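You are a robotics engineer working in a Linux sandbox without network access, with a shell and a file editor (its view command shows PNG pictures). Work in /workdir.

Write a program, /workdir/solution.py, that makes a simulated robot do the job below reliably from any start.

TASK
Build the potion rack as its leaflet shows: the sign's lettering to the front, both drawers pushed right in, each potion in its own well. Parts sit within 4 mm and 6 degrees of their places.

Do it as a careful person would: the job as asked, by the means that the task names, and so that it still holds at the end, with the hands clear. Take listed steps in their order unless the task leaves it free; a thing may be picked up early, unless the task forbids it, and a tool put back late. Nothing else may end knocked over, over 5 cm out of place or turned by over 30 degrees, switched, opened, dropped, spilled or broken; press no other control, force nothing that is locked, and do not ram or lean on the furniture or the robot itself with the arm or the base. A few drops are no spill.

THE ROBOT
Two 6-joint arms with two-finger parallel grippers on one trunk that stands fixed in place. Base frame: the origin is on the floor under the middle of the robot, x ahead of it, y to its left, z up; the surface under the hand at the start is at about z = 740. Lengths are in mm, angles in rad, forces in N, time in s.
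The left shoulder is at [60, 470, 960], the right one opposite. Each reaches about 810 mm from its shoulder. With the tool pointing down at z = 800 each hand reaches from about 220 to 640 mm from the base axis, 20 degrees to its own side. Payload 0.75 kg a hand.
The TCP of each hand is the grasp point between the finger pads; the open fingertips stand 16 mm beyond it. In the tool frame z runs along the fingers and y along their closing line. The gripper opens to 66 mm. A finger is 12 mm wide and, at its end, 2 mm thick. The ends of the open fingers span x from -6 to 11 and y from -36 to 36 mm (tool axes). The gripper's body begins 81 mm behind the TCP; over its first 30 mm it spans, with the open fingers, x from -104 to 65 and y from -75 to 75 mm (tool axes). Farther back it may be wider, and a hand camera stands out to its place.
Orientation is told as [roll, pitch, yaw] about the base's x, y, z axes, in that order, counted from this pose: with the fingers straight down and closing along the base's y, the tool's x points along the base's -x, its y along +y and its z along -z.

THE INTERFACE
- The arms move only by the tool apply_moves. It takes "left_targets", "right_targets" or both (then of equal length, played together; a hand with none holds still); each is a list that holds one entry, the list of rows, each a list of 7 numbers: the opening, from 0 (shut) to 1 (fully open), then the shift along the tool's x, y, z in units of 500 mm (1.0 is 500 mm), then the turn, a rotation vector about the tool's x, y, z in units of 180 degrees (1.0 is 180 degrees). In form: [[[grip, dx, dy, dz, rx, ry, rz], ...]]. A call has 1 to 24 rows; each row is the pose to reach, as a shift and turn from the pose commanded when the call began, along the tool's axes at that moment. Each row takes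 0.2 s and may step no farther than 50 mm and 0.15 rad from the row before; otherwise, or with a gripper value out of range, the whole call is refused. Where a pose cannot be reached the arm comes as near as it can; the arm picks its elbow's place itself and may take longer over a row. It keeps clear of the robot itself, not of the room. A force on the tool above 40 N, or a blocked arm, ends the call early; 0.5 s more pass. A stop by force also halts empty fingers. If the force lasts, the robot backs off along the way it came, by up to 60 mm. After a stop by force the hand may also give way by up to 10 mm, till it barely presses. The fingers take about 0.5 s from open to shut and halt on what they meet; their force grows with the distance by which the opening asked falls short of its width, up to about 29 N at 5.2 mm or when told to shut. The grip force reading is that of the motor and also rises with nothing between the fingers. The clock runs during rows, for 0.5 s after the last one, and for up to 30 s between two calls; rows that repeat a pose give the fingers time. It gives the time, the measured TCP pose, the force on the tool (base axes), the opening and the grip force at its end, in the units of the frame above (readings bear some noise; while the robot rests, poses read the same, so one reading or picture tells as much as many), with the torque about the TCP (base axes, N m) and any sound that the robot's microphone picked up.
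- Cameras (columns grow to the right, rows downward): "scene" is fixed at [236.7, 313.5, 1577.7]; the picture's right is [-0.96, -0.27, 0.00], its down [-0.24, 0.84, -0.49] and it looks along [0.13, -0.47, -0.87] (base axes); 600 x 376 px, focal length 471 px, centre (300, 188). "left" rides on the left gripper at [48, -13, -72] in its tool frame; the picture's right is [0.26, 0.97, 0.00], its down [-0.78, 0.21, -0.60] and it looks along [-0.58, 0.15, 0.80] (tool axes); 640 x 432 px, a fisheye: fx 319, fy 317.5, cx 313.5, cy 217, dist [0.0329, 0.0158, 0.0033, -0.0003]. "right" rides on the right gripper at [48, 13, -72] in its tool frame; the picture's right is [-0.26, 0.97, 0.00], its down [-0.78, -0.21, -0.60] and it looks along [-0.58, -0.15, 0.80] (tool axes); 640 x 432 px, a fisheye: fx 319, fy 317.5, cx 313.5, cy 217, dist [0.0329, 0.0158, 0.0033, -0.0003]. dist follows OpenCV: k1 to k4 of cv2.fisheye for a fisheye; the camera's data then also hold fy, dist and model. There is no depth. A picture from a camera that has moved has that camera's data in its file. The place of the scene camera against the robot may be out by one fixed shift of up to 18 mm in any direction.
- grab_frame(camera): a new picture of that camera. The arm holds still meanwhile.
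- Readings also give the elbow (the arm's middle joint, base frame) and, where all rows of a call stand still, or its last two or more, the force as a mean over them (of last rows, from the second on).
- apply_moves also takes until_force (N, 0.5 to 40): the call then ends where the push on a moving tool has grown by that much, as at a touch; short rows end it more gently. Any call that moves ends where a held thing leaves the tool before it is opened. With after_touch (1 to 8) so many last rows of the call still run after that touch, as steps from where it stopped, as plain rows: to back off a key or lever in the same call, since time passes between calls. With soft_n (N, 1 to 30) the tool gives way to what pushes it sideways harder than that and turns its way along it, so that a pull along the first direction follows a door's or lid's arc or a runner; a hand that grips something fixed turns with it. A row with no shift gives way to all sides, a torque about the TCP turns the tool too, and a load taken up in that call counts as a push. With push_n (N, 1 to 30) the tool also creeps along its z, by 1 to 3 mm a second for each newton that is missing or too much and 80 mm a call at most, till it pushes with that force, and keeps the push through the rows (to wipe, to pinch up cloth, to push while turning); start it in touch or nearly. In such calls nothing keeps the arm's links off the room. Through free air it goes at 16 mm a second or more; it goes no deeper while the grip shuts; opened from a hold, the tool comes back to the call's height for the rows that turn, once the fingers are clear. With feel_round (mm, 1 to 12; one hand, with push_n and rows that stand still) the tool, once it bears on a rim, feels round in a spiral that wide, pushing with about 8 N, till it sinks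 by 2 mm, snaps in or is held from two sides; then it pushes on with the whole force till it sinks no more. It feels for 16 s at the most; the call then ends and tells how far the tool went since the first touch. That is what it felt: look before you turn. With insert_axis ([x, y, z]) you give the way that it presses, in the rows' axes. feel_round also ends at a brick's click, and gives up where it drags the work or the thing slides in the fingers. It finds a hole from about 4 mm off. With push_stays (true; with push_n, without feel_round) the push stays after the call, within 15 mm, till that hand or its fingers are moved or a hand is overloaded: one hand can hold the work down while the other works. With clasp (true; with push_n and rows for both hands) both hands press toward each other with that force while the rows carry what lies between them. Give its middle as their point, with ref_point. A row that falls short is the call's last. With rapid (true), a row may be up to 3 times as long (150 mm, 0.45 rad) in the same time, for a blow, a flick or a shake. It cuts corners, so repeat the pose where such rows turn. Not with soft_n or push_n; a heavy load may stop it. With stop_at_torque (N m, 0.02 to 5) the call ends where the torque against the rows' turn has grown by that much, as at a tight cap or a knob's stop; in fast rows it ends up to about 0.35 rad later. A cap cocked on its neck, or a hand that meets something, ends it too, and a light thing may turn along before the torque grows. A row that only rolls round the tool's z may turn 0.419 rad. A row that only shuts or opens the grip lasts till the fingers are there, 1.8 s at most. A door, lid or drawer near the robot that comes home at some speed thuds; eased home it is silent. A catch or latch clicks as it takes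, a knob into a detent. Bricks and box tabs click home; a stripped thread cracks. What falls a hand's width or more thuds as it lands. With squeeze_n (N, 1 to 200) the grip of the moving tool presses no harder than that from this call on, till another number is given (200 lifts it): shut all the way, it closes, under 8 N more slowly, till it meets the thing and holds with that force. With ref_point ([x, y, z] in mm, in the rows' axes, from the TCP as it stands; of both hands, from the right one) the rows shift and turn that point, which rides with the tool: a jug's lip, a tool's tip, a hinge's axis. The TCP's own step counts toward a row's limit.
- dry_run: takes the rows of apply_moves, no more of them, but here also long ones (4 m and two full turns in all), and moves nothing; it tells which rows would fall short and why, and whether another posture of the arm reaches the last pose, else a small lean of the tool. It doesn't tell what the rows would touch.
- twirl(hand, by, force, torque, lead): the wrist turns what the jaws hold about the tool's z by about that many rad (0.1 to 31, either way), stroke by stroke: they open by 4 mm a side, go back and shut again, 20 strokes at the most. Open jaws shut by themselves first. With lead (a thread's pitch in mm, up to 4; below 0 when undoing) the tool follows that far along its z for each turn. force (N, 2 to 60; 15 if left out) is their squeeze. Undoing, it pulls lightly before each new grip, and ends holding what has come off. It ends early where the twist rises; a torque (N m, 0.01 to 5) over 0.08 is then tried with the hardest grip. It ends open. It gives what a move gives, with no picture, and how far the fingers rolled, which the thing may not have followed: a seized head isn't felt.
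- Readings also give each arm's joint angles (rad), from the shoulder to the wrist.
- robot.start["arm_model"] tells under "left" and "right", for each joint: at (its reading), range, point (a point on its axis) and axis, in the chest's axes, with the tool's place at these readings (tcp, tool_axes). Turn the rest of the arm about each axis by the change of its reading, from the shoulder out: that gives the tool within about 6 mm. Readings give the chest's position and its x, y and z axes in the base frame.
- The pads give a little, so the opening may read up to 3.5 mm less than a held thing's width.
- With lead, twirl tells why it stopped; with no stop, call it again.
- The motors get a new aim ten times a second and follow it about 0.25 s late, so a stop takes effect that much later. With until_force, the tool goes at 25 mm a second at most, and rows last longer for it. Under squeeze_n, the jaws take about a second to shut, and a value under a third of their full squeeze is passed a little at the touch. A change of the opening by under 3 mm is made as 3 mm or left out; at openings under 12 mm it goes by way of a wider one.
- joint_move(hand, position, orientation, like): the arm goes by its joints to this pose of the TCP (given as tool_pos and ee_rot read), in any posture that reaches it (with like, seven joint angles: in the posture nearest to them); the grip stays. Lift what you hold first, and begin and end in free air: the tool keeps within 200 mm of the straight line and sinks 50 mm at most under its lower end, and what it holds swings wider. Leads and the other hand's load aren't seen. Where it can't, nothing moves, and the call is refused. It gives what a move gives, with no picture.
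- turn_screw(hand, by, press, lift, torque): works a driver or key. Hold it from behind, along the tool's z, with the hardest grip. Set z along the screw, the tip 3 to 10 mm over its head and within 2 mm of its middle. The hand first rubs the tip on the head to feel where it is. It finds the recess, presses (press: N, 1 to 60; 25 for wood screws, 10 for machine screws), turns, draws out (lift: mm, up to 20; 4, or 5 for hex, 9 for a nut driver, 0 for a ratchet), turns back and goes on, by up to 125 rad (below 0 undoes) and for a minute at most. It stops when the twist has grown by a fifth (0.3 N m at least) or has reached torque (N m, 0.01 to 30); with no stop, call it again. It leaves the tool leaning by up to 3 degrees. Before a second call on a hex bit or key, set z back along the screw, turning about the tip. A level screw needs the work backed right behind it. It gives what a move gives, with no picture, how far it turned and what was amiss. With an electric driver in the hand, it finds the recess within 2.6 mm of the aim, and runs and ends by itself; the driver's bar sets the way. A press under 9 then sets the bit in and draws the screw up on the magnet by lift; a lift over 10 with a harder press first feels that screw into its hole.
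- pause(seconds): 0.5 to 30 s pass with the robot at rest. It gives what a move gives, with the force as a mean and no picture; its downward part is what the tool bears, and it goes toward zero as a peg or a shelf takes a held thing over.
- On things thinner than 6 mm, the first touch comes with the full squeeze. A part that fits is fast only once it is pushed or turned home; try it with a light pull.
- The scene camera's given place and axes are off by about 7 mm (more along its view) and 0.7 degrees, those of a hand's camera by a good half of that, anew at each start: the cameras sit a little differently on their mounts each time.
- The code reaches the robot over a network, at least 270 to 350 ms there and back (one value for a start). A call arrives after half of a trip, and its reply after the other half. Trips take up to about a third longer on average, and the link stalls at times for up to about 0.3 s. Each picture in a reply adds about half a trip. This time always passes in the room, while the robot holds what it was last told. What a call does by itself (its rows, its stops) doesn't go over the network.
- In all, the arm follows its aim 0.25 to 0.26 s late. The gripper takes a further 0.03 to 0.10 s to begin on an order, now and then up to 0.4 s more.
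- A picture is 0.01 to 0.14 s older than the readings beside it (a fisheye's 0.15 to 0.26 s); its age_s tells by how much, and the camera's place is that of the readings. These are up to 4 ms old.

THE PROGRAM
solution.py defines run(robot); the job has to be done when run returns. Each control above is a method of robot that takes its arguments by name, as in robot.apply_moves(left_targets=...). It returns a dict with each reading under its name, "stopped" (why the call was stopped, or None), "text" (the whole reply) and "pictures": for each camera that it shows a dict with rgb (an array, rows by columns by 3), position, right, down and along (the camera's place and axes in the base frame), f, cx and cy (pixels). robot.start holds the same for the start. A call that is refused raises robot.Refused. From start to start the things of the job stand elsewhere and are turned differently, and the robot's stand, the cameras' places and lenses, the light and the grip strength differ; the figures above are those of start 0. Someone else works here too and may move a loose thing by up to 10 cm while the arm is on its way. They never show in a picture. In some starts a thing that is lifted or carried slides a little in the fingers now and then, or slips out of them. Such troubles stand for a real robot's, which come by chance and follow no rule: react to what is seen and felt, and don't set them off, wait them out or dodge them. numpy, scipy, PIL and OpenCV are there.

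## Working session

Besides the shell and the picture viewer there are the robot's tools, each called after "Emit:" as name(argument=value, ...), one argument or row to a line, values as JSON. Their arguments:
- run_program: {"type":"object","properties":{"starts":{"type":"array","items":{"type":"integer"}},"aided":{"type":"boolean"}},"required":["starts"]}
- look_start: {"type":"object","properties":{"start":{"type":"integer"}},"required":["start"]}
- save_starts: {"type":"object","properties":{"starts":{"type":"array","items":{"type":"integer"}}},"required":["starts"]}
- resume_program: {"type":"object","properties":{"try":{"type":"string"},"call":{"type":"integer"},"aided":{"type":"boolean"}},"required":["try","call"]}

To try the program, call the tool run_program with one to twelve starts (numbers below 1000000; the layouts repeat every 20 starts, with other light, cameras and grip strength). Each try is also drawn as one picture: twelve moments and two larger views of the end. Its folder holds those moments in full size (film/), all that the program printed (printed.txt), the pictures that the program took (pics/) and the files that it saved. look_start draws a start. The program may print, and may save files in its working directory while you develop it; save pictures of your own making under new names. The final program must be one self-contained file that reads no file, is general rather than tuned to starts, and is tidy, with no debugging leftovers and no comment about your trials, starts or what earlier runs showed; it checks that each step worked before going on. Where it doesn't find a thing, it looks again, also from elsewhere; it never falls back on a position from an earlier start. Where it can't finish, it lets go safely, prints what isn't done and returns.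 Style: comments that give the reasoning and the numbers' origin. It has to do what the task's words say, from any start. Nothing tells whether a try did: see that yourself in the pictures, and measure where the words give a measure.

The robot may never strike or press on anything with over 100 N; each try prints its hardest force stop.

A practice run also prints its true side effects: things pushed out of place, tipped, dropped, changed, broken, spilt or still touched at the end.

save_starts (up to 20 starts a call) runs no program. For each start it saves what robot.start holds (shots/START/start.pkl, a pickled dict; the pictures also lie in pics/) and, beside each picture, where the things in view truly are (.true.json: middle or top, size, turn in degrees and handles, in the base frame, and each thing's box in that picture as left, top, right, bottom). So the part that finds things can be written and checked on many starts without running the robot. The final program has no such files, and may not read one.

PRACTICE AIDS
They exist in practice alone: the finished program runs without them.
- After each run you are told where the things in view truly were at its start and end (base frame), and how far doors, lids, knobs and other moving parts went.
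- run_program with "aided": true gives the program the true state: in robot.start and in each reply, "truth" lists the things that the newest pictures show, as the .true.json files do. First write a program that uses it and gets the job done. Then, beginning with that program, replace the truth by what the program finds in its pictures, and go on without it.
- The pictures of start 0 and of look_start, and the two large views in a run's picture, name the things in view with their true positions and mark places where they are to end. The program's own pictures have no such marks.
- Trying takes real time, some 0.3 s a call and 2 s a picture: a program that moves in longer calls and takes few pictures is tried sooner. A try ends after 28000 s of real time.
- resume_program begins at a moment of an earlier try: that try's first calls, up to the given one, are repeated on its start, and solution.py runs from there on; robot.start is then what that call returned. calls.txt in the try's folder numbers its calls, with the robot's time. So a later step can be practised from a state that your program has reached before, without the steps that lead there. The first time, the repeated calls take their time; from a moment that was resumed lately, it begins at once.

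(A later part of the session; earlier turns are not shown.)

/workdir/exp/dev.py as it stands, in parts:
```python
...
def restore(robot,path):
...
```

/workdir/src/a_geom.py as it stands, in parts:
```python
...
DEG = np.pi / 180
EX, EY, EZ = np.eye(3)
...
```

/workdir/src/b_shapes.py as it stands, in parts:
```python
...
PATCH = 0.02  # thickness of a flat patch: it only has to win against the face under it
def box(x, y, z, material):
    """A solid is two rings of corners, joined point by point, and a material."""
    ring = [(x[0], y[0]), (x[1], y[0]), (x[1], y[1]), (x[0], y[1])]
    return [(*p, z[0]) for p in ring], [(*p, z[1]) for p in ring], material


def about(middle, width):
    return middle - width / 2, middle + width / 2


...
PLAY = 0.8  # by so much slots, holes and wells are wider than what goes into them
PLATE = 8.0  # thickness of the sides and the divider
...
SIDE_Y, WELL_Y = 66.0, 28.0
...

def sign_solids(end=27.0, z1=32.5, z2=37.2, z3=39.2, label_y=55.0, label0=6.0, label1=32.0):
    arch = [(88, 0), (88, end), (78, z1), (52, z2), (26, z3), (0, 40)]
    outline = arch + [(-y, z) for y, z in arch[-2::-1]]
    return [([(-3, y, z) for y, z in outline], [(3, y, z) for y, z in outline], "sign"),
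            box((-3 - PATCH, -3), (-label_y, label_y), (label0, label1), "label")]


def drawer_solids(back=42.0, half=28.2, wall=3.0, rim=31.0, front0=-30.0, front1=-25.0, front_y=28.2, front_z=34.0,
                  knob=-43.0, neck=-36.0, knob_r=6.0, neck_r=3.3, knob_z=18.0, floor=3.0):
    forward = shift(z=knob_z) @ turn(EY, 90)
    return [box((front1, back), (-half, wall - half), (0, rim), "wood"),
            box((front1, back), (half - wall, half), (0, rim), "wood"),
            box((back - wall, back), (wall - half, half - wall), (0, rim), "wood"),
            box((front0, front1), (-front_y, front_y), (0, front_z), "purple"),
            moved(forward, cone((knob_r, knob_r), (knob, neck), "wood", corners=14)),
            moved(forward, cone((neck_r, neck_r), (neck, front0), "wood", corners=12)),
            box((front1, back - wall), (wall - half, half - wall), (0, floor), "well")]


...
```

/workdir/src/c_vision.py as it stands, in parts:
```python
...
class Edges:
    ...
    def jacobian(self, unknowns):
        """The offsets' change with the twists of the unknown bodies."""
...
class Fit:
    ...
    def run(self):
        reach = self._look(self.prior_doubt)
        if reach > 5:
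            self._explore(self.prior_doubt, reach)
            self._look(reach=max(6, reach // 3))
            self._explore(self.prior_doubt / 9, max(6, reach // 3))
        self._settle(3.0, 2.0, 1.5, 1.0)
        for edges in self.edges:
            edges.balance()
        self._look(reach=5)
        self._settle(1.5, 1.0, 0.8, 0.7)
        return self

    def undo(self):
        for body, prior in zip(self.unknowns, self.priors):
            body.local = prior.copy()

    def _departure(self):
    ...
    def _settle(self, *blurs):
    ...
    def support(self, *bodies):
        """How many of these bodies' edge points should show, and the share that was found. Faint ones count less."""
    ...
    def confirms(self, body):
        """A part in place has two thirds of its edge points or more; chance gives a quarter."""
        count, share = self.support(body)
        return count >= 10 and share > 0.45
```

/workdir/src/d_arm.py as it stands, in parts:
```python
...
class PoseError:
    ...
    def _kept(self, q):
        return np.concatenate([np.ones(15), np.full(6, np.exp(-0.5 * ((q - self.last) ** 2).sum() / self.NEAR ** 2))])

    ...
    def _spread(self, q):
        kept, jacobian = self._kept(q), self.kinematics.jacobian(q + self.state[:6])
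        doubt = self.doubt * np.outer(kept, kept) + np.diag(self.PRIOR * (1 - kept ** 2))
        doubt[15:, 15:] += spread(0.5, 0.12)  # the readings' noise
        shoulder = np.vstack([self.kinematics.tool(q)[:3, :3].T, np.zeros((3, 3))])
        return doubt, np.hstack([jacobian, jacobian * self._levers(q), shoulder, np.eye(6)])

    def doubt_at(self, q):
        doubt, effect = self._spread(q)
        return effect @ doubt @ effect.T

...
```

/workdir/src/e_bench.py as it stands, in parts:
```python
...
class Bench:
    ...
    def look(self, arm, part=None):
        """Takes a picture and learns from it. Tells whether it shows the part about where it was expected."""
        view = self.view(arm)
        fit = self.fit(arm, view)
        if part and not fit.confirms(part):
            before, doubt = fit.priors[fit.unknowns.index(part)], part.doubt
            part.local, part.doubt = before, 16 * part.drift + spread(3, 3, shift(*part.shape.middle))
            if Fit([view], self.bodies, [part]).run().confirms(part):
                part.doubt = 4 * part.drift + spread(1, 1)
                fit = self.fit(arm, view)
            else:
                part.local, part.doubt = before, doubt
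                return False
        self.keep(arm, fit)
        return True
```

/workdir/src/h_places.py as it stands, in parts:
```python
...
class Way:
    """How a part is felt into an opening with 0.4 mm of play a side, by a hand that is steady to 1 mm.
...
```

```bash
cd /workdir; cat src/h_places.py src/j_act.py src/k_seat.py src/l_job.py
```

```text
from g_route import *

# ----------------------------------------------------------------------------
# The places in the rack and the ways into them
# ----------------------------------------------------------------------------


class Way:
    """How a part is felt into an opening with 0.4 mm of play a side, by a hand that is steady to 1 mm.

    The part comes in tilted and a little aside, so that one corner is sure to dip into the opening. Dragged
    under a light push, that corner meets the opening's wall just as the rest of the part is free to drop in.
    A displacement is the pivot's shift from its place (mm) and the part's turn (degrees, a rotation vector).
    entry is the displacement at the first touch, and end the one at which the fingers let go. Each sweep
    is a direction, the shift to be reached along it, and the depth that ends it sooner.
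    """

    def __init__(self, pivot, entry, sweeps, end=(0, 0, 0, 0, 0, 0), inward=-EZ):
        self.pivot, self.entry, self.end = (np.array(vector, float) for vector in (pivot, entry, end))
        self.sweeps, self.inward = sweeps, inward
        self.steps = [self.displaced(displacement) for displacement in (self.before(20), self.entry, self.end)]

    def before(self, mm):
        return self.entry - np.concatenate([self.inward * mm, np.zeros(3)])

    def displaced(self, displacement):
        return pose(self.pivot + displacement[:3], rot(displacement[3:] * DEG)) @ shift(*-self.pivot)

    def displacement(self, displaced):
        return np.concatenate([apply(displaced, self.pivot) - self.pivot, rotvec(displaced[:3, :3]) / DEG])

    def flaw(self, arm, pinch):
        """Pressing on a corner twists the part in the fingers the more, the farther off to the side they hold it.
        A drag toward the arm's shoulder turns that joint's friction round, and the light push gets heavy."""
        outward = unit(EX + arm.kinematics.hand_sign * EY)
        return (np.linalg.norm(np.cross(pinch - self.pivot, self.inward)) / 60) ** 2 - 0.2 * self.sweeps[0][0] @ outward


def plate_ways(front, back):
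    """One end of the tab dips into the slot, is drawn across it, and then along it to the slot's end."""
    wedged = (back - front) * np.sin(7 * DEG) + 2  # any deeper, and the whole tab must be in the slot
    return [Way((x, 0, 0), (-3.5 * end, -1.8 * side, 14, -3 * side, 7 * end, 0), [(side * EY, 3, 3), (end * EX, 0, wedged)])
            for x, end in ((front, -1), (back, 1)) for side in (-1, 1)]


def tread_ways(height):
    """The front edge is low. The sides lean by 3.3 degrees in their slots before the holes slide on the pegs."""
    return [Way((0, 0, 0), (-2, -1.3 * side, 12.6, 0, -7, 0), [(side * EY, 1.5 + height / 17, 4), (EX, 1.5, 4)],
                (0, 0, 1.2, 0, -2.5, 0)) for side in (-1, 1)]


def sign_ways():
    """It is drawn forward: the rack would tip over backward under a drag at this height."""
    return [Way((-3, 0, 0), (2.2, 0, 19.3, 0, -10, 0), [(-EX, 2.5, 3)])]


def drawer_ways(side):
    """The outer back corner leads. 35 mm short of home the drawer stands firmly, and the fingers are still outside."""
    return [Way((42, 28.2 * side, 0), (-67, -2.2 * side, 2, 0, 0, -4 * side), [(side * EY, 2.5, 4)], (-35, 0, 0.5, 0, 0, 0), EX)]


def potion_ways():
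    return [Way(11 * toward, (*(-2.2 * toward[:2]), 7, *(7 * np.cross(EZ, toward))), [(toward, 2.5, 4)])
            for toward in (EX, EY, -EX, -EY)]


# How far each kind of part can be from its place while it sits in it: mm along and degrees about x, y and z.
PLAYS = {"side": (0.4, 0.4, 0.1, 3.5, 0.3, 0.7), "divider": (0.4, 0.4, 0.1, 3.5, 0.3, 1), "tread": (0.8, 5, 0.5, 0.4, 1, 0.7),
         "sign": (1.2, 8, 0.5, 0.4, 4, 0.8), "drawer": (0.8, 1, 0.2, 0.3, 0.3, 1.5), "potion": (1.5, 3, 0.5, 2, 2, 0.1)}


class Place:
    """Where a part belongs, in the plinth's frame, and the places of the parts that it sits on."""

    def __init__(self, plinth, title, at, ways, supports=()):
        self.plinth, self.title, self.local, self.ways, self.supports = plinth, title, shift(*at), ways, supports
        self.name = title if "potion" in title else title.split()[-1]
        self.play, self.part = np.multiply(PLAYS[title.split()[-1]], (1, 1, 1, DEG, DEG, DEG)), None

    @property
    def pose(self):
        """The place follows the parts under it within their play."""
        plinth, strays = self.plinth.pose, []
        for support in self.supports:
            if support.part:
                shape = support.part.shape
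                nearest = np.clip((inv(support.local) @ self.local)[:3, 3], shape.low, shape.high)
                strays.append(apply(inv(plinth) @ support.part.pose, nearest) - apply(support.local, nearest))
        return plinth @ shift(*np.mean(strays or [np.zeros(3)], axis=0)) @ self.local


def leaflet_steps(plinth):
    """The leaflet's steps 2 to 9 (the plinth of step 1 lies ready); left and right are as seen from the front."""
    def both(title, x, y, z, ways, supports=()):
        return [Place(plinth, name, (x, y * side, z), ways(side), supports) for name, side in zip(title, (1, -1))]

    sides = both(("left side", "right side"), 6, SIDE_Y, 6, lambda side: plate_ways(-36, 34))
    lower = Place(plinth, "lower tread", (-29, 0, 56), tread_ways(48), sides)
    upper = Place(plinth, "upper tread", (15, 0, 98), tread_ways(90), sides)
    return [sides,
            [Place(plinth, "divider", (-13, 0, 6), plate_ways(-22, 22))],
            [lower],
            [upper],
            [Place(plinth, "sign", (50, 0, 150), sign_ways(), sides)],
            both(("left drawer", "right drawer"), -19, 33, PLINTH_TOP, drawer_ways),
            both(("blue potion", "green potion"), 15, WELL_Y, 98 + WELL_FLOOR, lambda side: potion_ways(), [upper]),
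            both(("red potion", "yellow potion"), -29, WELL_Y, 56 + WELL_FLOOR, lambda side: potion_ways(), [lower])]
from h_places import *

# ----------------------------------------------------------------------------
# Taking a part, passing it on and setting it down
# ----------------------------------------------------------------------------


def travel(bench, arm, tool):
    """Brings the hand to a true pose along a path that clears everything."""
    path = plan_path(bench, arm, arm.error.joints_for(tool))
    if path is None:
        raise Mishap(f"no free path for the {arm.name} arm")
    arm.play(path)


def park(bench, arm):
    """High and off to its own side, out of the other arm's way and of the scene camera's view."""
    parked = pose(arm.kinematics.shoulder + (250, -20 * arm.kinematics.hand_sign, 60), FINGERS_DOWN)
    if apart(arm.hand.pose, parked)[0] > 60:
        travel(bench, arm, parked)


def viewpoint(bench, arm, target, direction, distance):
    """The rating and the tool's pose for a view of the target from about that direction and distance."""
    random = np.random.default_rng(0)
    directions = unit(unit(np.asarray(direction, float)) + random.normal(0, 0.25, (60, 3)) * np.linspace(0, 1.5, 60)[:, None])
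    cameras = []
    for along in directions:
        right = unit(np.cross(along, (0.1, 1, 0)))
        camera = pose(target - along * distance, np.column_stack([right, np.cross(along, right), along]))
        cameras += [camera @ turn(EZ, roll) for roll in range(0, 360, 20)]
    # The fingers fill the lower half of the picture, so the target is put 15 degrees above the middle.
    tools = np.array(cameras) @ turn(EX, -15) @ inv(arm.camera.local)
    flaws = posture_flaw(arm, tools) + 10 * (1 - np.array(cameras)[:, :3, 2] @ directions[0])
    for k in np.argsort(flaws)[:40]:
        if flaws[k] < np.inf and room_at(bench, arm, arm.error.joints_for(tools[k])) > 22:
            return flaws[k], tools[k]
    return np.inf, None


def sight(bench, arm, part):
    if not bench.look(arm, part):
        raise Mishap(f"the {part.name} isn't where it was")


def close_on(bench, part, hold):
    """Comes at the part along the fingers, checking its place twice on the way, and shuts them on it."""
    arm, grasp = hold.arm, hold.grasp

    def tool(back):
        return part.pose @ hold.twin @ grasp.tool @ shift(z=-back)

    arm.opening = grasp.wide
    planned = tool(0)
    travel(bench, arm, tool(STAND_OFF))
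    for back in 24, 0:
        sight(bench, arm, part)
        if max(np.divide(apart(planned, tool(0)), (8, 8))) > 1 and part.parent is None:
            raise Mishap(f"the {part.name} has moved, so its grasp has to be planned anew")
        arm.move(tool(back), 12)
    arm.settle(tool(0), 1.5, 1.0, 3)
    arm.grip(0)
    if not grasp.fits(arm.width):
        arm.grip(grasp.wide)
        raise Mishap(f"the fingers missed the {part.name}")


def hold_fast(part, hold):
    arm = hold.arm
    arm.held, arm.grasp = part, hold.grasp
    part.attach(arm.hand, hold.grasp.tool, PINCH)
    if part.place:
        part.place.part = part.place = None


def let_go(arm):
    """Opens the fingers a little and draws them back the way they came."""
    part, where = arm.held, arm.held.pose
    arm.held = None
    if part.parent is arm.hand:
        part.lay(where, 1.5, 2)
    arm.grip(arm.grasp.loose)
    arm.move(arm.hand.pose @ shift(z=-STAND_OFF), 10)


def pick_up(bench, part, hold):
    arm = hold.arm
    park(bench, bench.other(arm))
    close_on(bench, part, hold)
    hold_fast(part, hold)
    arm.move(shift(z=LIFT) @ arm.hand.pose, 8)
    sight(bench, arm, part)


def hand_over(bench, part, giver, taker, meeting):
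    travel(bench, giver, meeting @ inv(part.local))
    sight(bench, giver, part)
    part.doubt = part.doubt + spread(3, 1, shift(*part.shape.middle))  # the two hands' errors differ by about so much
    close_on(bench, part, taker)
    hold_fast(part, taker)
    let_go(giver)
    sight(bench, taker.arm, part)
    park(bench, giver)


def put_down(bench, arm, spot):
    part = arm.held
    travel(bench, arm, shift(z=LIFT) @ spot @ inv(part.local))
    sight(bench, arm, part)
    arm.move(shift(z=6) @ spot @ inv(part.local), 10)
    postures = arm.line(spot @ inv(part.local), 2)
    arm.play(postures)
    arm.play(postures[-1:], force=-2 * EZ)
    let_go(arm)
    part.lay(shift(z=spot[2, 3] - part.pose[2, 3]) @ part.pose, 2, 3)
    sight(bench, arm, part)
from j_act import *

# ----------------------------------------------------------------------------
# Feeling a part into its place
# ----------------------------------------------------------------------------


class Seating:
    """One attempt along one way. command is the displacement that the arm is told, which a touch keeps it from."""

    PUSH = 2.5  # N: enough to stay in touch, too little to twist a part in the fingers
    DRAG = 4.0  # N: above the friction of that push, well under the 10 N that shift the board

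    def __init__(self, bench, arm, place, way):
        self.bench, self.arm, self.part, self.place, self.way = bench, arm, arm.held, place, way
        self.command = way.entry.copy()

    def tool(self, displacement):
        return self.place.pose @ self.way.displaced(displacement) @ inv(self.part.local)

    @property
    def displacement(self):
        return self.way.displacement(inv(self.place.pose) @ self.part.pose)

    def depth(self, displacement):
        return (displacement - self.way.entry)[:3] @ self.way.inward

    def lean(self, command, push=PUSH, rows=2):
        commands = np.linspace(self.command, command, rows + 1)[1:]
        self.arm.play([self.arm.error.joints_for(self.tool(step)) for step in commands], force=push * self.way.inward)
        self.command = command

    def land(self):
        for mm in 20, 6:
            self.arm.move(self.tool(self.way.before(mm)), 10)
            sight(self.bench, self.arm, self.part)
        self.arm.settle(self.tool(self.way.before(5)), 0.9, 0.4, 3)
        self.arm.play(self.arm.line(self.tool(self.way.entry), 2))
        self.lean(self.way.entry)

    def sweep(self, direction, goal, deep_enough):
        """Drags the part until it is there, has dropped in or is blocked, and then eases off to a light lean."""
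        inward, most = self.way.inward, 2 + self.DRAG * self.arm.give(direction)
        while True:
            now = self.displacement
            lead = (self.command - now)[:3] @ direction
            step = inward * max(self.depth(now) - self.depth(self.command), 0)
            if self.depth(now) > deep_enough or now[:3] @ direction > goal or lead > most:
                self.command = self.command + np.concatenate([step - direction * max(lead - most / 3, 0), np.zeros(3)])
                return
            self.lean(self.command + np.concatenate([step + direction * np.clip(most / 4, 1, 2), np.zeros(3)]))

    def press_home(self):
        """Straightens the part while it still leans on the walls, then pushes, and rocks it if it binds."""
        way = self.way
        halfway = way.inward * (self.depth(way.end) - self.depth(self.command)) / 3
        self.lean(np.concatenate([self.command[:3] + halfway, way.end[3:]]), rows=5)
        self.lean(way.end, rows=5)
        for push in 4, 6, 9, None:
            sight(self.bench, self.arm, self.part)
            if self.depth(way.end) - self.depth(self.displacement) < 1.5:
                return True
            if push:
                for across in np.delete(np.eye(3), np.abs(way.inward).argmax(), axis=0):
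                    for sign in 1, -1, 0:
                        self.lean(way.end + sign * np.concatenate([2 * across, 1.5 * across]), push)
        return False

    def back_out(self):
        now = self.displacement
        self.arm.move(self.tool(now - np.concatenate([self.way.inward * (self.depth(now) + 18), np.zeros(3)])), 6)

    def run(self):
        self.land()
        for sweep in self.way.sweeps:
            self.sweep(*sweep)
        sight(self.bench, self.arm, self.part)
        if self.depth(self.displacement) > 2.2 and self.press_home():
            self.lean(self.displacement, 1)
            return True
        self.back_out()
        return False


def seat(bench, part, hold, place):
    """Fits the held part in and lets go. The retries take turns among the ways that need the same posture."""
    arm = hold.arm
    part.relabel(inv(hold.twin))
    ways = [hold.way] + [way for way in place.ways if way is not hold.way and np.array_equal(way.pivot, hold.way.pivot)]
    travel(bench, arm, Seating(bench, arm, place, hold.way).tool(hold.way.before(20)))
    for way in itertools.islice(itertools.cycle(ways), 4):
        if Seating(bench, arm, place, way).run():
            let_go(arm)
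            # Its place guides it sideways. How deep it has gone and how it leans is for the picture to tell.
            guide = np.where(np.abs(way.inward), 2, place.play[:3] / 2 + 0.2)
            part.put(place.pose @ shift(*way.end[:3]), None, spread(guide, (1.5, 1.5, 0.5 if way.inward[2] else 1.5)))
            sight(bench, arm, part)
            return
    raise Mishap(f"the {place.title} didn't go in")


def push_drawer(bench, drawer, place):
    """Pushes a drawer that stands in its bay right in, with the shut fingertips on its knob."""
    knob, options = apply(place.pose, (-43, 0, 18)), []
    way_left = max((inv(drawer.pose) @ place.pose)[0, 3], 0)
    for arm, tilt, yaw, flip in itertools.product(bench.arms, (30, 45, 60), (-50, -25, 0, 25, 50), (0, 180)):
        tool = shift(*knob) @ turn(EZ, yaw) @ turn(EY, -tilt) @ pose(axes=FINGERS_DOWN) @ turn(EZ, flip)
        corner = np.array([4.4 + 5 * np.sign(tool[0, 0]), 0, 16])  # the one of the fingertips' corners that leads
        tools = np.array([shift(-back) @ tool @ shift(*-corner) for back in (0, way_left / 2, way_left + 15)])
        flaw = posture_flaw(arm, tools).max() + abs(yaw) / 50 + apart(arm.hand.pose, tool)[0] / 200
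        if flaw < np.inf:
            options.append((flaw + crowding(arm, 0, tools, bench.obstacles(drawer)), arm, tools[0]))
    flaw, arm, tool = min(options, key=lambda option: option[0], default=(np.inf, None, None))
    if flaw == np.inf:
        raise Mishap(f"no hand can reach the {place.title}'s knob")
    in_drawer = inv(place.pose) @ tool
    park(bench, bench.other(arm))
    arm.opening = 0
    travel(bench, arm, drawer.pose @ shift(-15) @ in_drawer)
    sight(bench, arm, drawer)
    arm.settle(drawer.pose @ shift(-4) @ in_drawer)
    postures = arm.line(tool, 3)
    arm.play(postures)
    arm.play(postures[-1:] * 2, force=5 * place.pose[:3, 0])
    drawer.lay(place.pose, 3, 1)
    arm.move(shift(-25) @ tool, 10)
    arm.grip(30)
    sight(bench, arm, drawer)
from k_seat import *

# ----------------------------------------------------------------------------
# The job
# ----------------------------------------------------------------------------


def sits(part, place):
    """Well inside the task's 4 mm and 6 degrees, which leaves room for the pictures' error."""
    relative = inv(place.plinth.pose @ place.local) @ part.pose
    off = np.linalg.norm(apply(relative, part.shape.middle) - part.shape.middle)
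    turned = min(apart(twin, relative)[1] for twin in symmetries_of(part.name))
    if part.kind == "potion":
        turned = np.arccos(min(relative[2, 2], 1)) / DEG
    return off < 2.8 and turned < 4.5


def fetch_and_fit(bench, part, place, route):
    """Follows the route, planning on after each change of hold, until the part is seated."""
    for _ in range(4):
        arm = route.first.arm
        if arm.held is not part:
            pick_up(bench, part, route.first)
        if route.seat:
            seat(bench, part, route.seat, place)
            if part.kind == "drawer":
                push_drawer(bench, part, place)
            return
        if route.taker:
            hand_over(bench, part, arm, route.taker, route.meeting)
        else:
            put_down(bench, arm, route.spot)
        route = plan_route(bench, part, place)
        if route is None:
            break
    raise Mishap(f"no way to bring the {part.name} to its place")


def build_one(bench, places):
    """Fills whichever of a step's open places is easiest to fill."""
    options = [(plan_route(bench, part, place), part, place) for place in places if not place.part
               for part in bench.parts if part.name == place.name and not part.place]
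    options = [option for option in options if option[0]]
    if not options:
        raise Mishap(f"no way to bring a {places[0].name} to its place")
    route, part, place = min(options, key=lambda option: option[0].flaw)
    fetch_and_fit(bench, part, place, route)
    if not sits(part, place):
        raise Mishap(f"the {place.title} doesn't sit right")
    place.part, part.place = part, place
    part.keep_to_place()
```

```bash
cd /workdir; cat exp/dev.py exp/all1.py tools/build.py tools/off.py tmp/plan.py tools/dv.py tools/mont.py; cat py
```

```text
import pickle, time, traceback
np.set_printoptions(precision=1,suppress=True,linewidth=200)
def P(x,y,z,r=0,p=0,w=0): return shift(x,y,z)@turn(EZ,w)@turn(EY,p)@turn(EX,r)@pose(axes=FINGERS_DOWN)
def tw(T): t=to_twist(T);return np.r_[t[:3],t[3:]/DEG]
def overlay(view,edges,scale=1.5):
    im=cv2.resize(np.clip(view.rgb[...,::-1],0,255).astype('u1'),None,fx=scale,fy=scale,interpolation=cv2.INTER_CUBIC)
    if edges is not None and len(edges.owner):
        off=edges.offsets();pl,w,_=edges.match(off,0.8)
        for p,ww in zip(edges.pixels+off[:,None]*edges.across,w):
            cv2.circle(im,tuple(((p+.5)*scale*16-8).astype(int)),16,(255,255,0) if ww>0.45 else (255,0,255),-1,cv2.LINE_AA,4)
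    return im[::-1,::-1].copy() if view.bend is not None else im
DEV=dict(n=0,calls=0,truth=None,fit=None)
KIND={'stepped side':'side','drawer divider':'divider','bottle tread':'tread','herb drawer':'drawer','potions sign':'sign'}
def truthpose(t): return shift(t['centre'][0],t['centre'][1],t['foot_top_z'][0])@turn(EZ,t['yaw']+90)
class Spy:
    def __init__(s,robot): s.robot=robot;s.start=robot.start;s.Refused=robot.Refused
    def __getattr__(s,name):
        def call(**k):
            try: r=getattr(s.robot,name)(**k)
            except s.Refused as e: print('   REFUSED',name,e);raise
            DEV['calls']+=1;DEV['reply']=r
            if r.get('truth'): DEV['truth']=r['truth']
            if r.get('stopped'): print('   STOPPED',DEV['calls'],r['stopped'])
            return r
        return call
def after(cls,name,fn):
    old=getattr(cls,name)
    def new(self,*a,**k):
        r=old(self,*a,**k);fn(self,r,*a,**k);return r
    setattr(cls,name,new)
def announce(name,fn):
    old=globals()[name]
    def new(*a,**k):
        print(f'[{DEV["calls"]}] {name}',fn(*a,**k));return old(*a,**k)
    globals()[name]=new
def _note(self,r,reply):
    q=np.delete(reply[self.name+'_joint angles'],2)
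    if np.abs(q-self.q).max()>0.05: print('   POSTURE DIFFERS',q.tolist(),self.q.round(3).tolist())
after(Arm,'note',_note)
after(Fit,'run',lambda self,r:DEV.update(fit=self))
_view=Bench.view
def _viewed(self,arm,picture=None):
    DEV['before']=arm.hand.pose.copy();return _view(self,arm,picture)
Bench.view=_viewed
def _look(self,ok,arm,part=None):
    DEV['n']+=1;f=DEV['fit']
    for e in f.edges: cv2.imwrite(f'fit{DEV["calls"]:04d}.jpg',overlay(e.view,e))
    s=f'   look{DEV["calls"]} {arm.name[0]} ok={ok} rack={f.support(self.plinth,self.board)[0]},{f.support(self.plinth,self.board)[1]:.2f} hand{tw(inv(DEV["before"])@arm.hand.pose)}'
    if part:
        s+=f' {part.name}={f.support(part)[0]},{f.support(part)[1]:.2f}'
        if part.parent is arm.hand: s+=f' w={arm.width}'
        s+=f' at{tw(inv(self.plinth.pose)@part.pose)}'
        T=[t for t in DEV['truth'] or [] if KIND.get(t['name'],t['name'])==part.name]
        if T:
            c=apply(part.pose,part.shape.middle);t=min(T,key=lambda t:np.linalg.norm(t['centre']-c));s+=f' err{c-t["centre"]}'
    weak=[f'{p.name}:{f.support(p)[0]},{f.support(p)[1]:.2f}' for p in self.parts if p is not part and f.support(p)[0]>15 and f.support(p)[1]<0.5]
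    print(s,*weak)
after(Bench,'look',_look)
after(Seating,'lean',lambda self,r,*a,**k:print(f'      lean{DEV["calls"]} cmd{self.command} now{self.displacement} F{self.arm.force} depth {self.depth(self.displacement):.1f}'))
after(Seating,'run',lambda self,r:print('    seating ->',r,self.displacement))
_sweep=Seating.sweep
def sweep(self,*a): print('    sweep',a,self.displacement);return _sweep(self,*a)
Seating.sweep=sweep
def desc(h,where=None):
    g=h.grasp;s=f"{h.arm.name[0].upper()} {h.flaw:.1f} p{g.pinch.round()}"
    if where is not None:
        T=where@h.twin@g.tool;s+=f" z{(T[:3,2]*10).round()} cam{(T[:3,0]*10).round()} str{h.arm.kinematics.stretch(T):.0f}"
    return s.replace('. ',' ').replace('.]',']').replace('  ',' ')
announce('pick_up',lambda b,p,h:f'{p.name} {desc(h,p.pose)}')
announce('seat',lambda b,p,h,pl:f'{pl.title} {desc(h,pl.pose)} pivot{h.way.pivot} entry{h.way.entry}')
announce('hand_over',lambda b,p,g,t,m:f'{p.name} {m[:3,3]} {desc(t,m)}')
announce('put_down',lambda b,a,s:tw(s))
announce('push_drawer',lambda b,d,pl:pl.title)
def from_truth(robot):
    b=Bench(robot)
    for t in robot.start['truth']:
        n=KIND.get(t['name'],t['name'])
        if n=='potion rack plinth': b.plinth.local=truthpose(t)
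        elif n in SHAPES:
            p=Part(n);p.lay(truthpose(t),.7,.7);b.parts.append(p)
    if not any(p.name=='divider' for p in b.parts):
        p=Part('divider');p.lay(b.plinth.pose@shift(60,148,0),.7,.7);b.parts.append(p)
    for a in b.arms:
        b.calibrate_camera(a,robot.start['pictures'][a.name])
        f=b.fit(a,b.view(a,robot.start['pictures'][a.name]));b.keep(a,f);print(a.name,f.support(*b.things),tw(inv(a.read)@a.hand.pose))
    for a in b.arms: a.resync()
    return b
def checkpoint(b,steps):
    idx=lambda x,l:None if x is None else l.index(x)
    S=dict(start={k:v for k,v in b.robot.start.items()},plinth=b.plinth.local,casts=[b.casts.get(a) for a in b.arms],calls=DEV['calls'],
      arms=[dict(err=(a.error.state,a.error.doubt,a.error.last),cam=a.camera.local,v={k:getattr(a,k) for k in('aim','aim_is_exact','heading','trim','opening')},held=idx(a.held,b.parts),grasp=a.grasp and (a.grasp.tool,a.grasp.width,a.grasp.flaw,a.grasp.seating_flaw)) for a in b.arms],
      parts=[(p.name,p.local,idx(p.parent,[a.hand for a in b.arms]),p.doubt,p.drift,p.place and p.place.title) for p in b.parts])
    pickle.dump(S,open(f'state{DEV["calls"]}.pkl','wb'))
def restore(robot,path):
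    S=pickle.load(open(path,'rb'));now=robot.start;robot.start=S['start'];b=Bench(robot);DEV['calls']=S['calls']
    b.plinth.local=S['plinth'];steps=leaflet_steps(b.plinth);places={p.title:p for s in steps for p in s}
    for n,l,par,d,dr,t in S['parts']:
        p=Part(n);p.local,p.parent,p.doubt,p.drift=l,None if par is None else b.arms[par].hand,d,dr;b.parts.append(p)
        if t: p.place=places[t];places[t].part=p
    for a,s,c in zip(b.arms,S['arms'],S['casts']):
        a.error.state,a.error.doubt,a.error.last=s['err'];a.camera.local=s['cam'];a.__dict__.update(s['v']);a.note(now)
        if c is not None: b.casts[a]=c
        a.held=None if s['held'] is None else b.parts[s['held']];a.grasp=s['grasp'] and Grasp(*s['grasp'])
    return b,steps
RESUME='/workdir/runs/012_start7/state149.pkl'
def run(robot):
    t0=time.time();robot=Spy(robot)
    if RESUME: b,steps=restore(robot,RESUME)
    else: b=from_truth(robot);steps=leaflet_steps(b.plinth)
    try:
        for places in steps:
            while not all(p.part for p in places):
                checkpoint(b,steps);print('== checkpoint',DEV['calls']);build_one(b,places)
    except Mishap as e: print('MISHAP',e)
    print('real',time.time()-t0)
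import sys,glob,re,os
os.chdir('/workdir')
files=sorted(glob.glob('src/[a-y]_*.py'))
out=''
for f in files:
    t=open(f).read()
    t=re.sub(r'^from [a-y]_\w+ import \*\n+','',t,flags=re.M)
    out+=('\n\n' if out else '')+t
for name in sys.argv[1:]:
    out+='\n\n'+re.sub(r'^from [a-y]_\w+ import \*\n+','',open(f'exp/{name}.py').read(),flags=re.M)
open('solution.py','w').write(out)
compile(out,'solution.py','exec');print(len(out.splitlines()),'lines')
import sys; sys.path.insert(0,'/workdir/src')
import glob,importlib,os
mod=os.path.basename(sorted(glob.glob('/workdir/src/[a-y]_*.py'))[-1])[:-3]
exec(f'from {mod} import *')
import pickle,json,time
np.set_printoptions(precision=1,suppress=True,linewidth=200)
KIND={'stepped side':'side','drawer divider':'divider','bottle tread':'tread','herb drawer':'drawer','potions sign':'sign'}
def truthpose(t): return shift(t['centre'][0],t['centre'][1],t['foot_top_z'][0])@turn(EZ,t['yaw']+90)
def tw(T): t=to_twist(T);return np.r_[t[:3],t[3:]/DEG]
def alltruth(st):
    th={}
    for c in ['scene','left','right']:
        for t in json.load(open(f'/workdir/shots/{st}/pics/000_{c}.true.json'))['things']: th[(t['name'],tuple(t['centre']))]=t
    return list(th.values())
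class Fake:
    def __init__(s,st): s.start=pickle.load(open(f'/workdir/shots/{st}/start.pkl','rb'))
def offline(st):
    b=Bench(Fake(st));T=alltruth(st)
    for t in T:
        n=KIND.get(t['name'],t['name'])
        if n=='potion rack plinth': b.plinth.local=truthpose(t)
        elif n in SHAPES: b.parts.append(Body(n,truthpose(t),SHAPES[n]))
    if not any(p.name=='divider' for p in b.parts): b.parts.append(Body('divider',b.plinth.pose@shift(60,148,0),SHAPES['divider']))
    return b
from off import *
def desc(h,where=None):
    g=h.grasp;s=f"{h.arm.name[0].upper()} {h.flaw:.1f} p{g.pinch.round()}"
    if where is not None:
        T=where@h.twin@g.tool;s+=f" z{(T[:3,2]*10).round()} cam{(T[:3,0]*10).round()} str{h.arm.kinematics.stretch(T):.0f}"
    return s.replace('. ',' ').replace('.]',']').replace('  ',' ')
for st in map(int,sys.argv[1:]):
    b=offline(st);print('--- start',st,b.plinth.pose[:2,3]);left=list(b.parts)
    for pl in rack_places():
        pl.pose=b.plinth.pose@pl.local;t=time.time()
        c=[p for p in left if p.name==pl.name]
        rs=[(plan_route(b,p,pl),p) for p in c];rs=[x for x in rs if x[0]]
        if not rs: print(pl.title,'NO ROUTE');p=c[0]
        else:
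            r,p=min(rs,key=lambda x:x[0].flaw)
            s=f"{pl.title:13s} {r.flaw:5.1f} {time.time()-t:4.1f}s {desc(r.first,p.pose)}"
            if r.seat: s+=' -> '+desc(r.seat,pl.pose)
            elif r.taker: s+=' HANDOVER '+desc(seatings(b,p,pl,[(r.taker.arm,r.taker.grasp)])[0],pl.pose)
            else:
                p.local=r.spot;r2=plan_route(b,p,pl);s+=f' SPOT {r.spot[:2,3].round()} '+(desc(r2.seat,pl.pose) if r2.seat else '???')
            print(s,flush=True)
        left.remove(p);p.local=pl.pose@shift(40*(pl.name=="drawer"))
import sys; sys.path.insert(0,'/workdir/src')
from c_vision import *
import pickle,json,time
np.set_printoptions(precision=2,suppress=True,linewidth=170)
def draw(view,edges=None,scale=1.5,flip=True):
    im=cv2.resize(np.clip(view.rgb[...,::-1],0,255).astype('u1'),None,fx=scale,fy=scale,interpolation=cv2.INTER_CUBIC)
    if edges is not None and len(edges.owner):
        off=edges.offsets();pl,w,_=edges.match(off,0.8)
        for p,ww in zip(edges.pixels+off[:,None]*edges.across,w):
            cv2.circle(im,tuple(((p+.5)*scale*16-8).astype(int)),16,(255,255,0) if ww>0.45 else (255,0,255),-1,cv2.LINE_AA,4)
    return im[::-1,::-1].copy() if flip and view.bend is not None else im
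def grid(ims,cols,path):
    ims=list(ims);H=max(i.shape[0] for i in ims);W=max(i.shape[1] for i in ims)
    ims=[np.pad(i,((0,H-i.shape[0]),(0,W-i.shape[1]),(0,0))) for i in ims]
    while len(ims)%cols: ims.append(ims[0]*0)
    cv2.imwrite(path,np.vstack([np.hstack(ims[i:i+cols]) for i in range(0,len(ims),cols)]))
def camT(p): return pose(p['position'],squared_up(np.c_[p['right'],p['down'],p['along']]))
def mount(s):
    return pose([48.5,s*12.9,-72.1],squared_up(np.array([[-s*0.256,0.9667,-0.001],[-0.7757,-s*0.2058,-0.5966],[-0.5768,-s*0.153,0.8024]]).T))
SG={'left':-1,'right':1}
MAKE={'stepped side':side_solids,'drawer divider':divider_solids,'bottle tread':tread_solids,'herb drawer':drawer_solids,'potions sign':sign_solids,'potion rack plinth':plinth_solids}
for c in ('red','green','blue','yellow'): MAKE[c+' potion']=(lambda n:(lambda **k:potion_solids(n,**k)))(c+' potion')
def truthpose(t): return shift(t['centre'][0],t['centre'][1],t['foot_top_z'][0])@turn(EZ,t['yaw']+90)
import sys,cv2,numpy as np
# mont.py out cols scale rot files...
out,cols,scale,rot=sys.argv[1],int(sys.argv[2]),float(sys.argv[3]),int(sys.argv[4])
ims=[]
for f in sys.argv[5:]:
    im=cv2.imread(f)
    if rot and 'scene' not in f: im=im[::-1,::-1].copy()
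    im=cv2.resize(im,None,fx=scale,fy=scale,interpolation=cv2.INTER_CUBIC if scale>1 else cv2.INTER_AREA)
    cv2.putText(im,f.split('/')[-1][:-4],(4,14),0,0.5,(0,255,255),1)
    ims.append(im)
H=max(i.shape[0] for i in ims);W=max(i.shape[1] for i in ims)
ims=[np.pad(i,((0,H-i.shape[0]),(0,W-i.shape[1]),(0,0))) for i in ims]
while len(ims)%cols: ims.append(ims[0]*0)
cv2.imwrite(out,np.vstack([np.hstack(ims[i:i+cols]) for i in range(0,len(ims),cols)]))
#!/bin/bash
PYTHONPATH=$PYTHONPATH:/workdir/tools:/workdir OMP_NUM_THREADS=1 OPENBLAS_NUM_THREADS=1 exec python3 "$@"
```

View /workdir/start0/pics/000_scene.png

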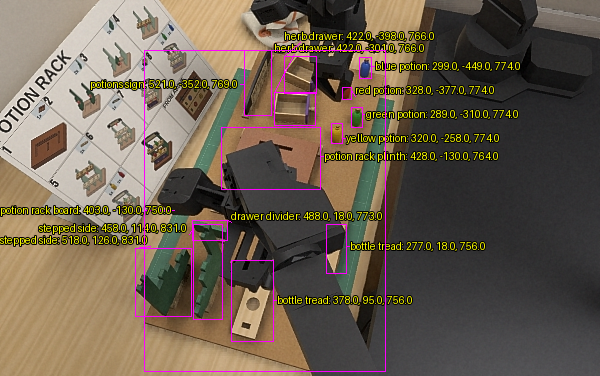

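```bash
cd /workdir; ls runs; ls runs/013*; tail -60 runs/013*/printed.txt
```

```text
002_start1
003_start11
004_start11
005_start11
005_start5
006_start11
007_start11
008_start7
009_start7
010_start7
011_start7
012_start7
013_start7
calls.txt
film
film.png
fit0152.jpg
fit0154.jpg
fit0158.jpg
fit0160.jpg
fit0163.jpg
fit0165.jpg
fit0167.jpg
fit0173.jpg
fit0175.jpg
fit0180.jpg
fit0183.jpg
fit0190.jpg
fit0197.jpg
fit0204.jpg
fit0207.jpg
fit0209.jpg
fit0215.jpg
fit0218.jpg
fit0225.jpg
fit0232.jpg
fit0239.jpg
fit0243.jpg
pics
printed.txt
sign163.pkl
sign165.pkl
sign167.pkl
solution.py
state149.pkl
      lean182 cmd[0. 0. 0. 0. 0. 0.] now[ 1.6  2.8 21.5  1.9 -1.2  0.1] F[ 2.1  1.5 12.6] depth -2.2
   look183 r ok=True rack=60,1.00 hand[ 0.1 -0.5 -0.2  0.  -0.1  0.2] sign=62,0.65 w=4.8 at[ 52.5   2.1 171.6   0.6  -1.1   0.2] err[ 0.2 -1.1  1.6]
      lean184 cmd[2.  0.  0.  1.5 0.  0. ] now[ 2.   2.4 21.7  3.1 -1.4  0.1] F[-3.5 -3.3  8.7] depth -2.4
      lean185 cmd[-2.   0.   0.  -1.5  0.   0. ] now[ 1.7  0.3 21.7  0.5 -1.5 -0.1] F[-3.3 -4.3  7.6] depth -2.4
      lean186 cmd[0. 0. 0. 0. 0. 0.] now[ 0.7  2.9 16.1  1.4 -0.8  0.1] F[ 5.9  3.6 13.2] depth 3.2
      lean187 cmd[0.  2.  0.  0.  1.5 0. ] now[ 0.7  2.8 16.2  1.4  0.3  0.1] F[-3.9 -4.8  6.9] depth 3.1
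      lean188 cmd[ 0.  -2.   0.   0.  -1.5  0. ] now[ 0.6  0.6 15.8  1.7 -2.  -0.4] F[ 3.1  1.5 12. ] depth 3.5
      lean189 cmd[0. 0. 0. 0. 0. 0.] now[ 0.7  0.8 15.9  1.2 -1.   0.2] F[ 0.2 -0.5  7.2] depth 3.4
   look190 r ok=True rack=64,0.98 hand[ 0.1  0.   0.2 -0.  -0.   0. ] sign=49,0.71 w=4.8 at[ 51.    2.6 165.2   4.3  -0.6  -0.3] err[ 0.8 -0.9  1.1]
      lean191 cmd[2.  0.  0.  1.5 0.  0. ] now[ 0.9  3.3 15.1  3.  -0.6 -0.1] F[ 1.9  3.3 14.2] depth 4.2
      lean192 cmd[-2.   0.   0.  -1.5  0.   0. ] now[-2.3  1.7  8.1  0.  -0.4  0. ] F[ 4.1  1.8 11.3] depth 11.2
      lean193 cmd[0. 0. 0. 0. 0. 0.] now[-0.9  2.4  7.4  0.7 -0.3  0.2] F[ 2.4  1.6 11.6] depth 11.9
      lean194 cmd[0.  2.  0.  0.  1.5 0. ] now[-1.7 -1.   8.2  0.8  0.9  0.2] F[-1.3 -2.   6.1] depth 11.1
      lean195 cmd[ 0.  -2.   0.   0.  -1.5  0. ] now[ 7.2 -0.8 29.1  2.7 -3.5 -0.5] F[ 2.9 -1.3 14.2] depth -9.8
      lean196 cmd[0. 0. 0. 0. 0. 0.] now[-0.1  2.4  8.2  0.8 -0.9  0.3] F[ 1.3  1.8 12. ] depth 11.1
   look197 r ok=True rack=60,0.98 hand[ 0.2  0.4 -0.1 -0.  -0.2  0.1] sign=55,0.68 w=5.0 at[ 49.9   1.8 158.5  -0.3  -0.5   0.4] err[ 0.7 -0.1  0.5]
      lean198 cmd[2.  0.  0.  1.5 0.  0. ] now[-0.2  2.   8.3  2.4 -0.1 -0.2] F[ 1.8  2.  14.3] depth 11.0
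      lean199 cmd[-2.   0.   0.  -1.5  0.   0. ] now[-1.2  2.1  6.6 -0.3 -0.3  0.2] F[ 4.   1.3 14.3] depth 12.7
      lean200 cmd[0. 0. 0. 0. 0. 0.] now[-0.4 -2.   7.9  0.3 -0.2 -0.2] F[-3.6 -4.1 10.7] depth 11.4
      lean201 cmd[0.  2.  0.  0.  1.5 0. ] now[-2.6  4.   0.5  0.4  1.5  0.4] F[-2.2 -2.4  9.4] depth 18.8
      lean202 cmd[ 0.  -2.   0.   0.  -1.5  0. ] now[11.2 -1.  38.2  3.5 -4.8 -1. ] F[ 4.2 -0.3 19. ] depth -18.9
      lean203 cmd[0. 0. 0. 0. 0. 0.] now[-1.3 -0.2  7.9  0.6 -0.3  0.1] F[-4.8 -3.6  9.5] depth 11.4
   look204 r ok=True rack=58,1.00 hand[-0.2 -0.3  0.5 -0.   0.1 -0.1] sign=63,0.66 w=4.8 at[ 49.5   0.2 158.6   0.3  -0.3   0.5] err[0.4 0.1 0.6]
    seating -> False [-2.6 -0.1 53.9  1.3 -1.4  0.4]
   look207 r ok=True rack=66,0.53 hand[-0.1  4.4  2.4 -0.5  0.8 -0.1] sign=57,0.73 w=4.8 at[ 47.6  -2.2 188.6  -0.2  -9.5   0.3] err[-1.7  3.8  2.4] tread:38,0.14 tread:60,0.05
   look209 r ok=True rack=69,1.00 hand[ 0.4 -3.6 -1.7  0.2 -0.7  0.1] sign=58,0.72 w=4.8 at[ 57.   -1.7 176.6   1.1 -10.6  -0.1] err[-0.7  1.   1.2]
      lean212 cmd[  2.2   0.   19.3   0.  -10.    0. ] now[ 0.8  0.9 20.9  0.  -9.8  0.2] F[-1.1 -1.2 -0.5] depth -1.6
    sweep (array([-1., -0., -0.]), 2.5, 3) [ 0.8  0.9 20.9  0.  -9.8  0.2]
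      lean213 cmd[  0.2   0.   19.3   0.  -10.    0. ] now[-0.4 -0.4 17.6 -0.2 -9.5  0.3] F[2.7 3.5 0.5] depth 1.7
      lean214 cmd[ -1.8   0.   17.6   0.  -10.    0. ] now[-0.7 -1.  11.4 -0.4 -9.4 -0. ] F[4.9 4.1 2.2] depth 7.9
   look215 r ok=True rack=53,1.00 hand[-0.3 -0.3 -0.2 -0.  -0.1 -0.1] sign=59,0.71 w=4.8 at[ 50.   -0.4 162.1  -0.2  -9.3   0.3] err[-0.2  0.7  0.9]
      lean216 cmd[-1.8  0.   7.6  0.   0.   0. ] now[-1.3  2.9 18.3  0.9 -1.1  0.6] F[-0.2  1.   1.6] depth 1.0
      lean217 cmd[0. 0. 0. 0. 0. 0.] now[-1.5  1.2  9.6  0.5 -0.5  0.3] F[ 0.6 -0.2  1.6] depth 9.7
   look218 r ok=True rack=58,1.00 hand[ 0.4 -0.7  0.2 -0.1 -0.2  0.2] sign=60,0.66 w=4.8 at[ 49.7   0.5 159.3   0.4  -0.5  -0. ] err[ 0.6 -0.7  1.3]
      lean219 cmd[2.  0.  0.  1.5 0.  0. ] now[-0.5  1.3  1.6  1.3 -0.1  0.1] F[1.5 1.8 4.4] depth 17.7
      lean220 cmd[-2.   0.   0.  -1.5  0.   0. ] now[-2.6  0.1 -6.8 -1.7  0.4  0.3] F[ 1.4  1.9 -0.5] depth 26.1
      lean221 cmd[0. 0. 0. 0. 0. 0.] now[-0.2 -1.2  1.8 -0.1 -0.   0.1] F[-5.  -5.1  0.3] depth 17.5
      lean222 cmd[0.  2.  0.  0.  1.5 0. ] now[-2.4  1.4 -2.4 -0.4  1.3  0.2] F[1.6 1.3 0.4] depth 21.7
      lean223 cmd[ 0.  -2.   0.   0.  -1.5  0. ] now[ 8.9 -1.5 27.8  2.6 -3.7 -0.7] F[ 2.3 -1.5 12.3] depth -8.5
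      lean224 cmd[0. 0. 0. 0. 0. 0.] now[-0.3 -0.7  2.  -0.1 -0.4  0.2] F[-2.9 -2.3  0.5] depth 17.3
   look225 r ok=True rack=54,1.00 hand[-0.   0.5  0.  -0.   0.1  0.1] sign=62,0.67 w=4.8 at[ 49.8  -0.7 151.9   0.2  -0.3   0.3] err[ 0.7 -0.7  1.9]
      lean226 cmd[2.  0.  0.  1.5 0.  0. ] now[-0.7  2.1  1.1  1.4 -0.1  0.2] F[2.4 2.4 9.1] depth 18.2
      lean227 cmd[-2.   0.   0.  -1.5  0.   0. ] now[-3.3  0.6  1.9 -1.3  0.   0.1] F[-2.  -2.2  2.9] depth 17.4
      lean228 cmd[0. 0. 0. 0. 0. 0.] now[-0.5  0.2  1.2  0.1 -0.1 -0. ] F[ 3.2  1.9 10. ] depth 18.1
      lean229 cmd[0.  2.  0.  0.  1.5 0. ] now[-2.5  2.3 -3.   0.1  1.3  0.2] F[2.1 1.6 9. ] depth 22.3
      lean230 cmd[ 0.  -2.   0.   0.  -1.5  0. ] now[10.1 -0.3 30.2  3.  -4.3 -0.9] F[ 4.6  0.  15. ] depth -10.9
      lean231 cmd[0. 0. 0. 0. 0. 0.] now[-0.6  0.7  1.3 -0.  -0.3  0.4] F[ 0.1 -0.8  5. ] depth 18.0
   look232 r ok=True rack=57,1.00 hand[ 0.1 -0.1 -0.2  0.   0.   0. ] sign=59,0.65 w=4.8 at[ 50.1   0.7 151.5   0.3  -0.3   0.2] err[-0.  -0.4  1.5]
      lean233 cmd[2.  0.  0.  1.5 0.  0. ] now[-0.4  1.6  1.4  1.4  0.1 -0.1] F[ 1.9  1.5 13.1] depth 17.9
      lean234 cmd[-2.   0.   0.  -1.5  0.   0. ] now[-3.8 -0.6 -6.7 -1.6  0.4  0.2] F[ 0.1 -1.4  4.7] depth 26.0
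      lean235 cmd[0. 0. 0. 0. 0. 0.] now[-0.4  0.3  1.6 -0.1 -0.   0.2] F[ 1.9  1.3 12. ] depth 17.7
      lean236 cmd[0.  2.  0.  0.  1.5 0. ] now[-1.  -1.   1.7  0.2  1.   0.1] F[-0.4 -2.   9.8] depth 17.6
      lean237 cmd[ 0.  -2.   0.   0.  -1.5  0. ] now[ 7.8 -2.4 25.6  2.4 -3.3 -0.7] F[ 2.2 -2.6 16.7] depth -6.3
      lean238 cmd[0. 0. 0. 0. 0. 0.] now[-3.2  1.  -6.5 -0.3  0.7  0.5] F[ 2.9  2.4 12. ] depth 25.8
   look239 r ok=True rack=79,0.41 hand[-0.6 -0.2  0.2 -0.1 -0.1 -0. ] sign=58,0.51 w=4.8 at[ 47.6   1.9 143.8  -0.3   0.8   0.3] err[-2.1  0.  -6.2] tread:30,0.22 tread:57,0.09
      lean240 cmd[-3.   1.1 -6.  -0.3  0.8  0.3] now[-1.7  2.1  2.   0.3  0.3  0.4] F[2.2 1.4 3.6] depth 17.3
    seating -> True [-1.7  2.1  2.   0.3  0.3  0.4]
   look243 r ok=True rack=87,0.99 hand[ 1.3 -0.5 -1.3  0.1  0.1  0.1] sign=68,0.95 at[ 50.3   4.7 148.9   0.3   0.2   0.2] err[ 1.3  3.6 -1.1]
MISHAP the sign doesn't sit right
real 94.09347486495972
```

```bash
cd /workdir; python3 - <<'E'
import re
def sub(f,a,b):
    t=open(f).read(); assert t.count(a)==1,(f,a,t.count(a)); open(f,'w').write(t.replace(a,b))
t=open('src/b_shapes.py').read()
i=t.index('def sign_solids');j=t.index('def drawer_solids')
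t=t[:i]+'''def sign_solids():
    """The top is half an ellipse. Two notches straddle the sides' posts."""
    angles = np.linspace(0, np.pi, 11)
    outline = [(88, 8), *zip(88 * np.cos(angles), 25.5 + 14.5 * np.sin(angles)), (-88, 8)]
    notch = about(SIDE_Y, PLATE + PLAY)
    return [([(-3, y, z) for y, z in outline], [(3, y, z) for y, z in outline], "sign"),
            *(box((-3, 3), y, (0, 8), "sign") for y in ((-88, -notch[1]), (-notch[0], notch[0]), (notch[1], 88))),
            box((-3 - PATCH, -3), (-55, 55), (5, 32), "label")]


'''+t[j:]
open('src/b_shapes.py','w').write(t)
sub('src/h_places.py','''    """It is drawn forward: the rack would tip over backward under a drag at this height."""
    return [Way((-3, 0, 0), (2.2, 0, 19.3, 0, -10, 0), [(-EX, 2.5, 3)])]''',
'''    """First its notches drop over the forks' back prongs. Then it is drawn forward, into the forks:
    under a drag the other way the rack would tip."""
    return [Way((-3, 0, 0), (3.5, -2.5 * side, 19.5, 0, -10, 0), [(side * EY, 2.5 + 164 / 17, 4), (-EX, 2.5, 11)]) for side in (-1, 1)]''')
sub('src/c_vision.py','''    def undo(self):
        for body, prior in zip(self.unknowns, self.priors):
            body.local = prior.copy()
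''','''    def restore(self, poses):
        """Puts the bodies back to self.priors or to self.results."""
        for body, local in zip(self.unknowns, poses):
            body.local = local.copy()
''')
sub('src/c_vision.py','''        self._settle(1.5, 1.0, 0.8, 0.7)
        return self''','''        self._settle(1.5, 1.0, 0.8, 0.7)
        self.results = [body.local.copy() for body in self.unknowns]
        return self''')
sub('src/d_arm.py','''    def doubt_at(self, q):''','''    def unsettle(self, q):
        """Allows for the joints' backlash, about a degree each, which a push on the hand can take up."""
        effect = self.kinematics.jacobian(q) * DEG
        self.state, self.doubt, self.last = self.state * self._kept(q), self._spread(q)[0], q
        self.doubt[15:, 15:] += effect @ effect.T

    def doubt_at(self, q):''')
sub('src/e_bench.py','''        fit = self.fit(arm, view)
        if part and not fit.confirms(part):''','''        fit = self.fit(arm, view)
        count, share = fit.support(*self.landmarks)
        if count >= 15 and share < 0.75:
            fit.restore(fit.priors)
            arm.error.unsettle(arm.q)
            wider = self.fit(arm, view)
            if wider.support(*self.landmarks)[1] > share:
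                fit = wider
            fit.restore(fit.results)
        if part and not fit.confirms(part):''')
sub('src/e_bench.py','''    @property
    def bodies(self):
        return self.things +''','''    @property
    def landmarks(self):
        return [self.board, self.plinth, *(part for part in self.parts if part.place)]

    @property
    def bodies(self):
        return self.things +''')
E
grep -n "undo" -r src exp tools | head; ./py tools/build.py dev all1; head -12 runs/013*/printed.txt
```

```text
src/c_vision.py:68:        # The lens blurs light, not grey values: edges are only unbiased with the gamma undone.
1865 lines
== checkpoint 149
[149] pick_up sign R 0.3 p[ 0 0 27] z[-0 5 -9] cam[-0 -9 -5] str496
   look152 r ok=True rack=59,0.97 hand[ 7.8  2.5 -0.2 -0.6 -0.6  0. ] sign=48,0.83 at[  93.8 -223.2   -0.2    0.2    0.9    0.1] err[ 1.1 -1.2 -0.2]
   look154 r ok=True rack=43,0.95 hand[-0.1 -0.  -0.2 -0.  -0.  -0.1] sign=127,0.99 at[  93.7 -223.5   -0.3    0.2    1.4    0.1] err[ 1.1 -1.6 -0.3]
   look158 r ok=True rack=30,1.00 hand[-0.3  0.4  0.1  0.  -0.1  0. ] sign=58,0.55 w=4.8 at[  92.  -224.    31.4   -0.9    1.8    0.6] err[ 0.6 -1.7 -0.6]
   look160 r ok=True rack=99,0.98 hand[ 0.8 -0.6 -1.8 -0.6 -0.4  0.2] sign=56,0.64 w=4.8 at[-99.9  -1.9 211.4   0.9   0.9   0. ] err[ 0.4 -0.3  1.4]
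view 0.20929101614223578
   look163 l ok=True rack=67,0.73 hand[-0.   1.3  0.2  0.6 -0.1 -0.3] sign=167,0.96 at[-100.4   -1.4  212.6    1.3    0.6   -0.3] err[-0.2  0.2  0.6] divider:25,0.04
view 0.31492642468277565
   look165 l ok=True rack=2,0.54 hand[-1.4  0.5 -1.   0.   0.1 -0.2] sign=192,0.97 at[-100.7   -1.6  213.1    1.4    0.2   -0.3] err[ 0.3 -0.1  1.1]
view 0.35684754353365045
   look167 l ok=True rack=60,0.85 hand[ 2.   1.3 -0.3  0.2 -0.2 -0.2] sign=150,0.97 at[-101.2   -0.7  214.2    1.4    0.2   -0.3] err[-0.1  0.8  1.2] side:19,0.37 divider:27,0.11 green potion:17,0.48
```

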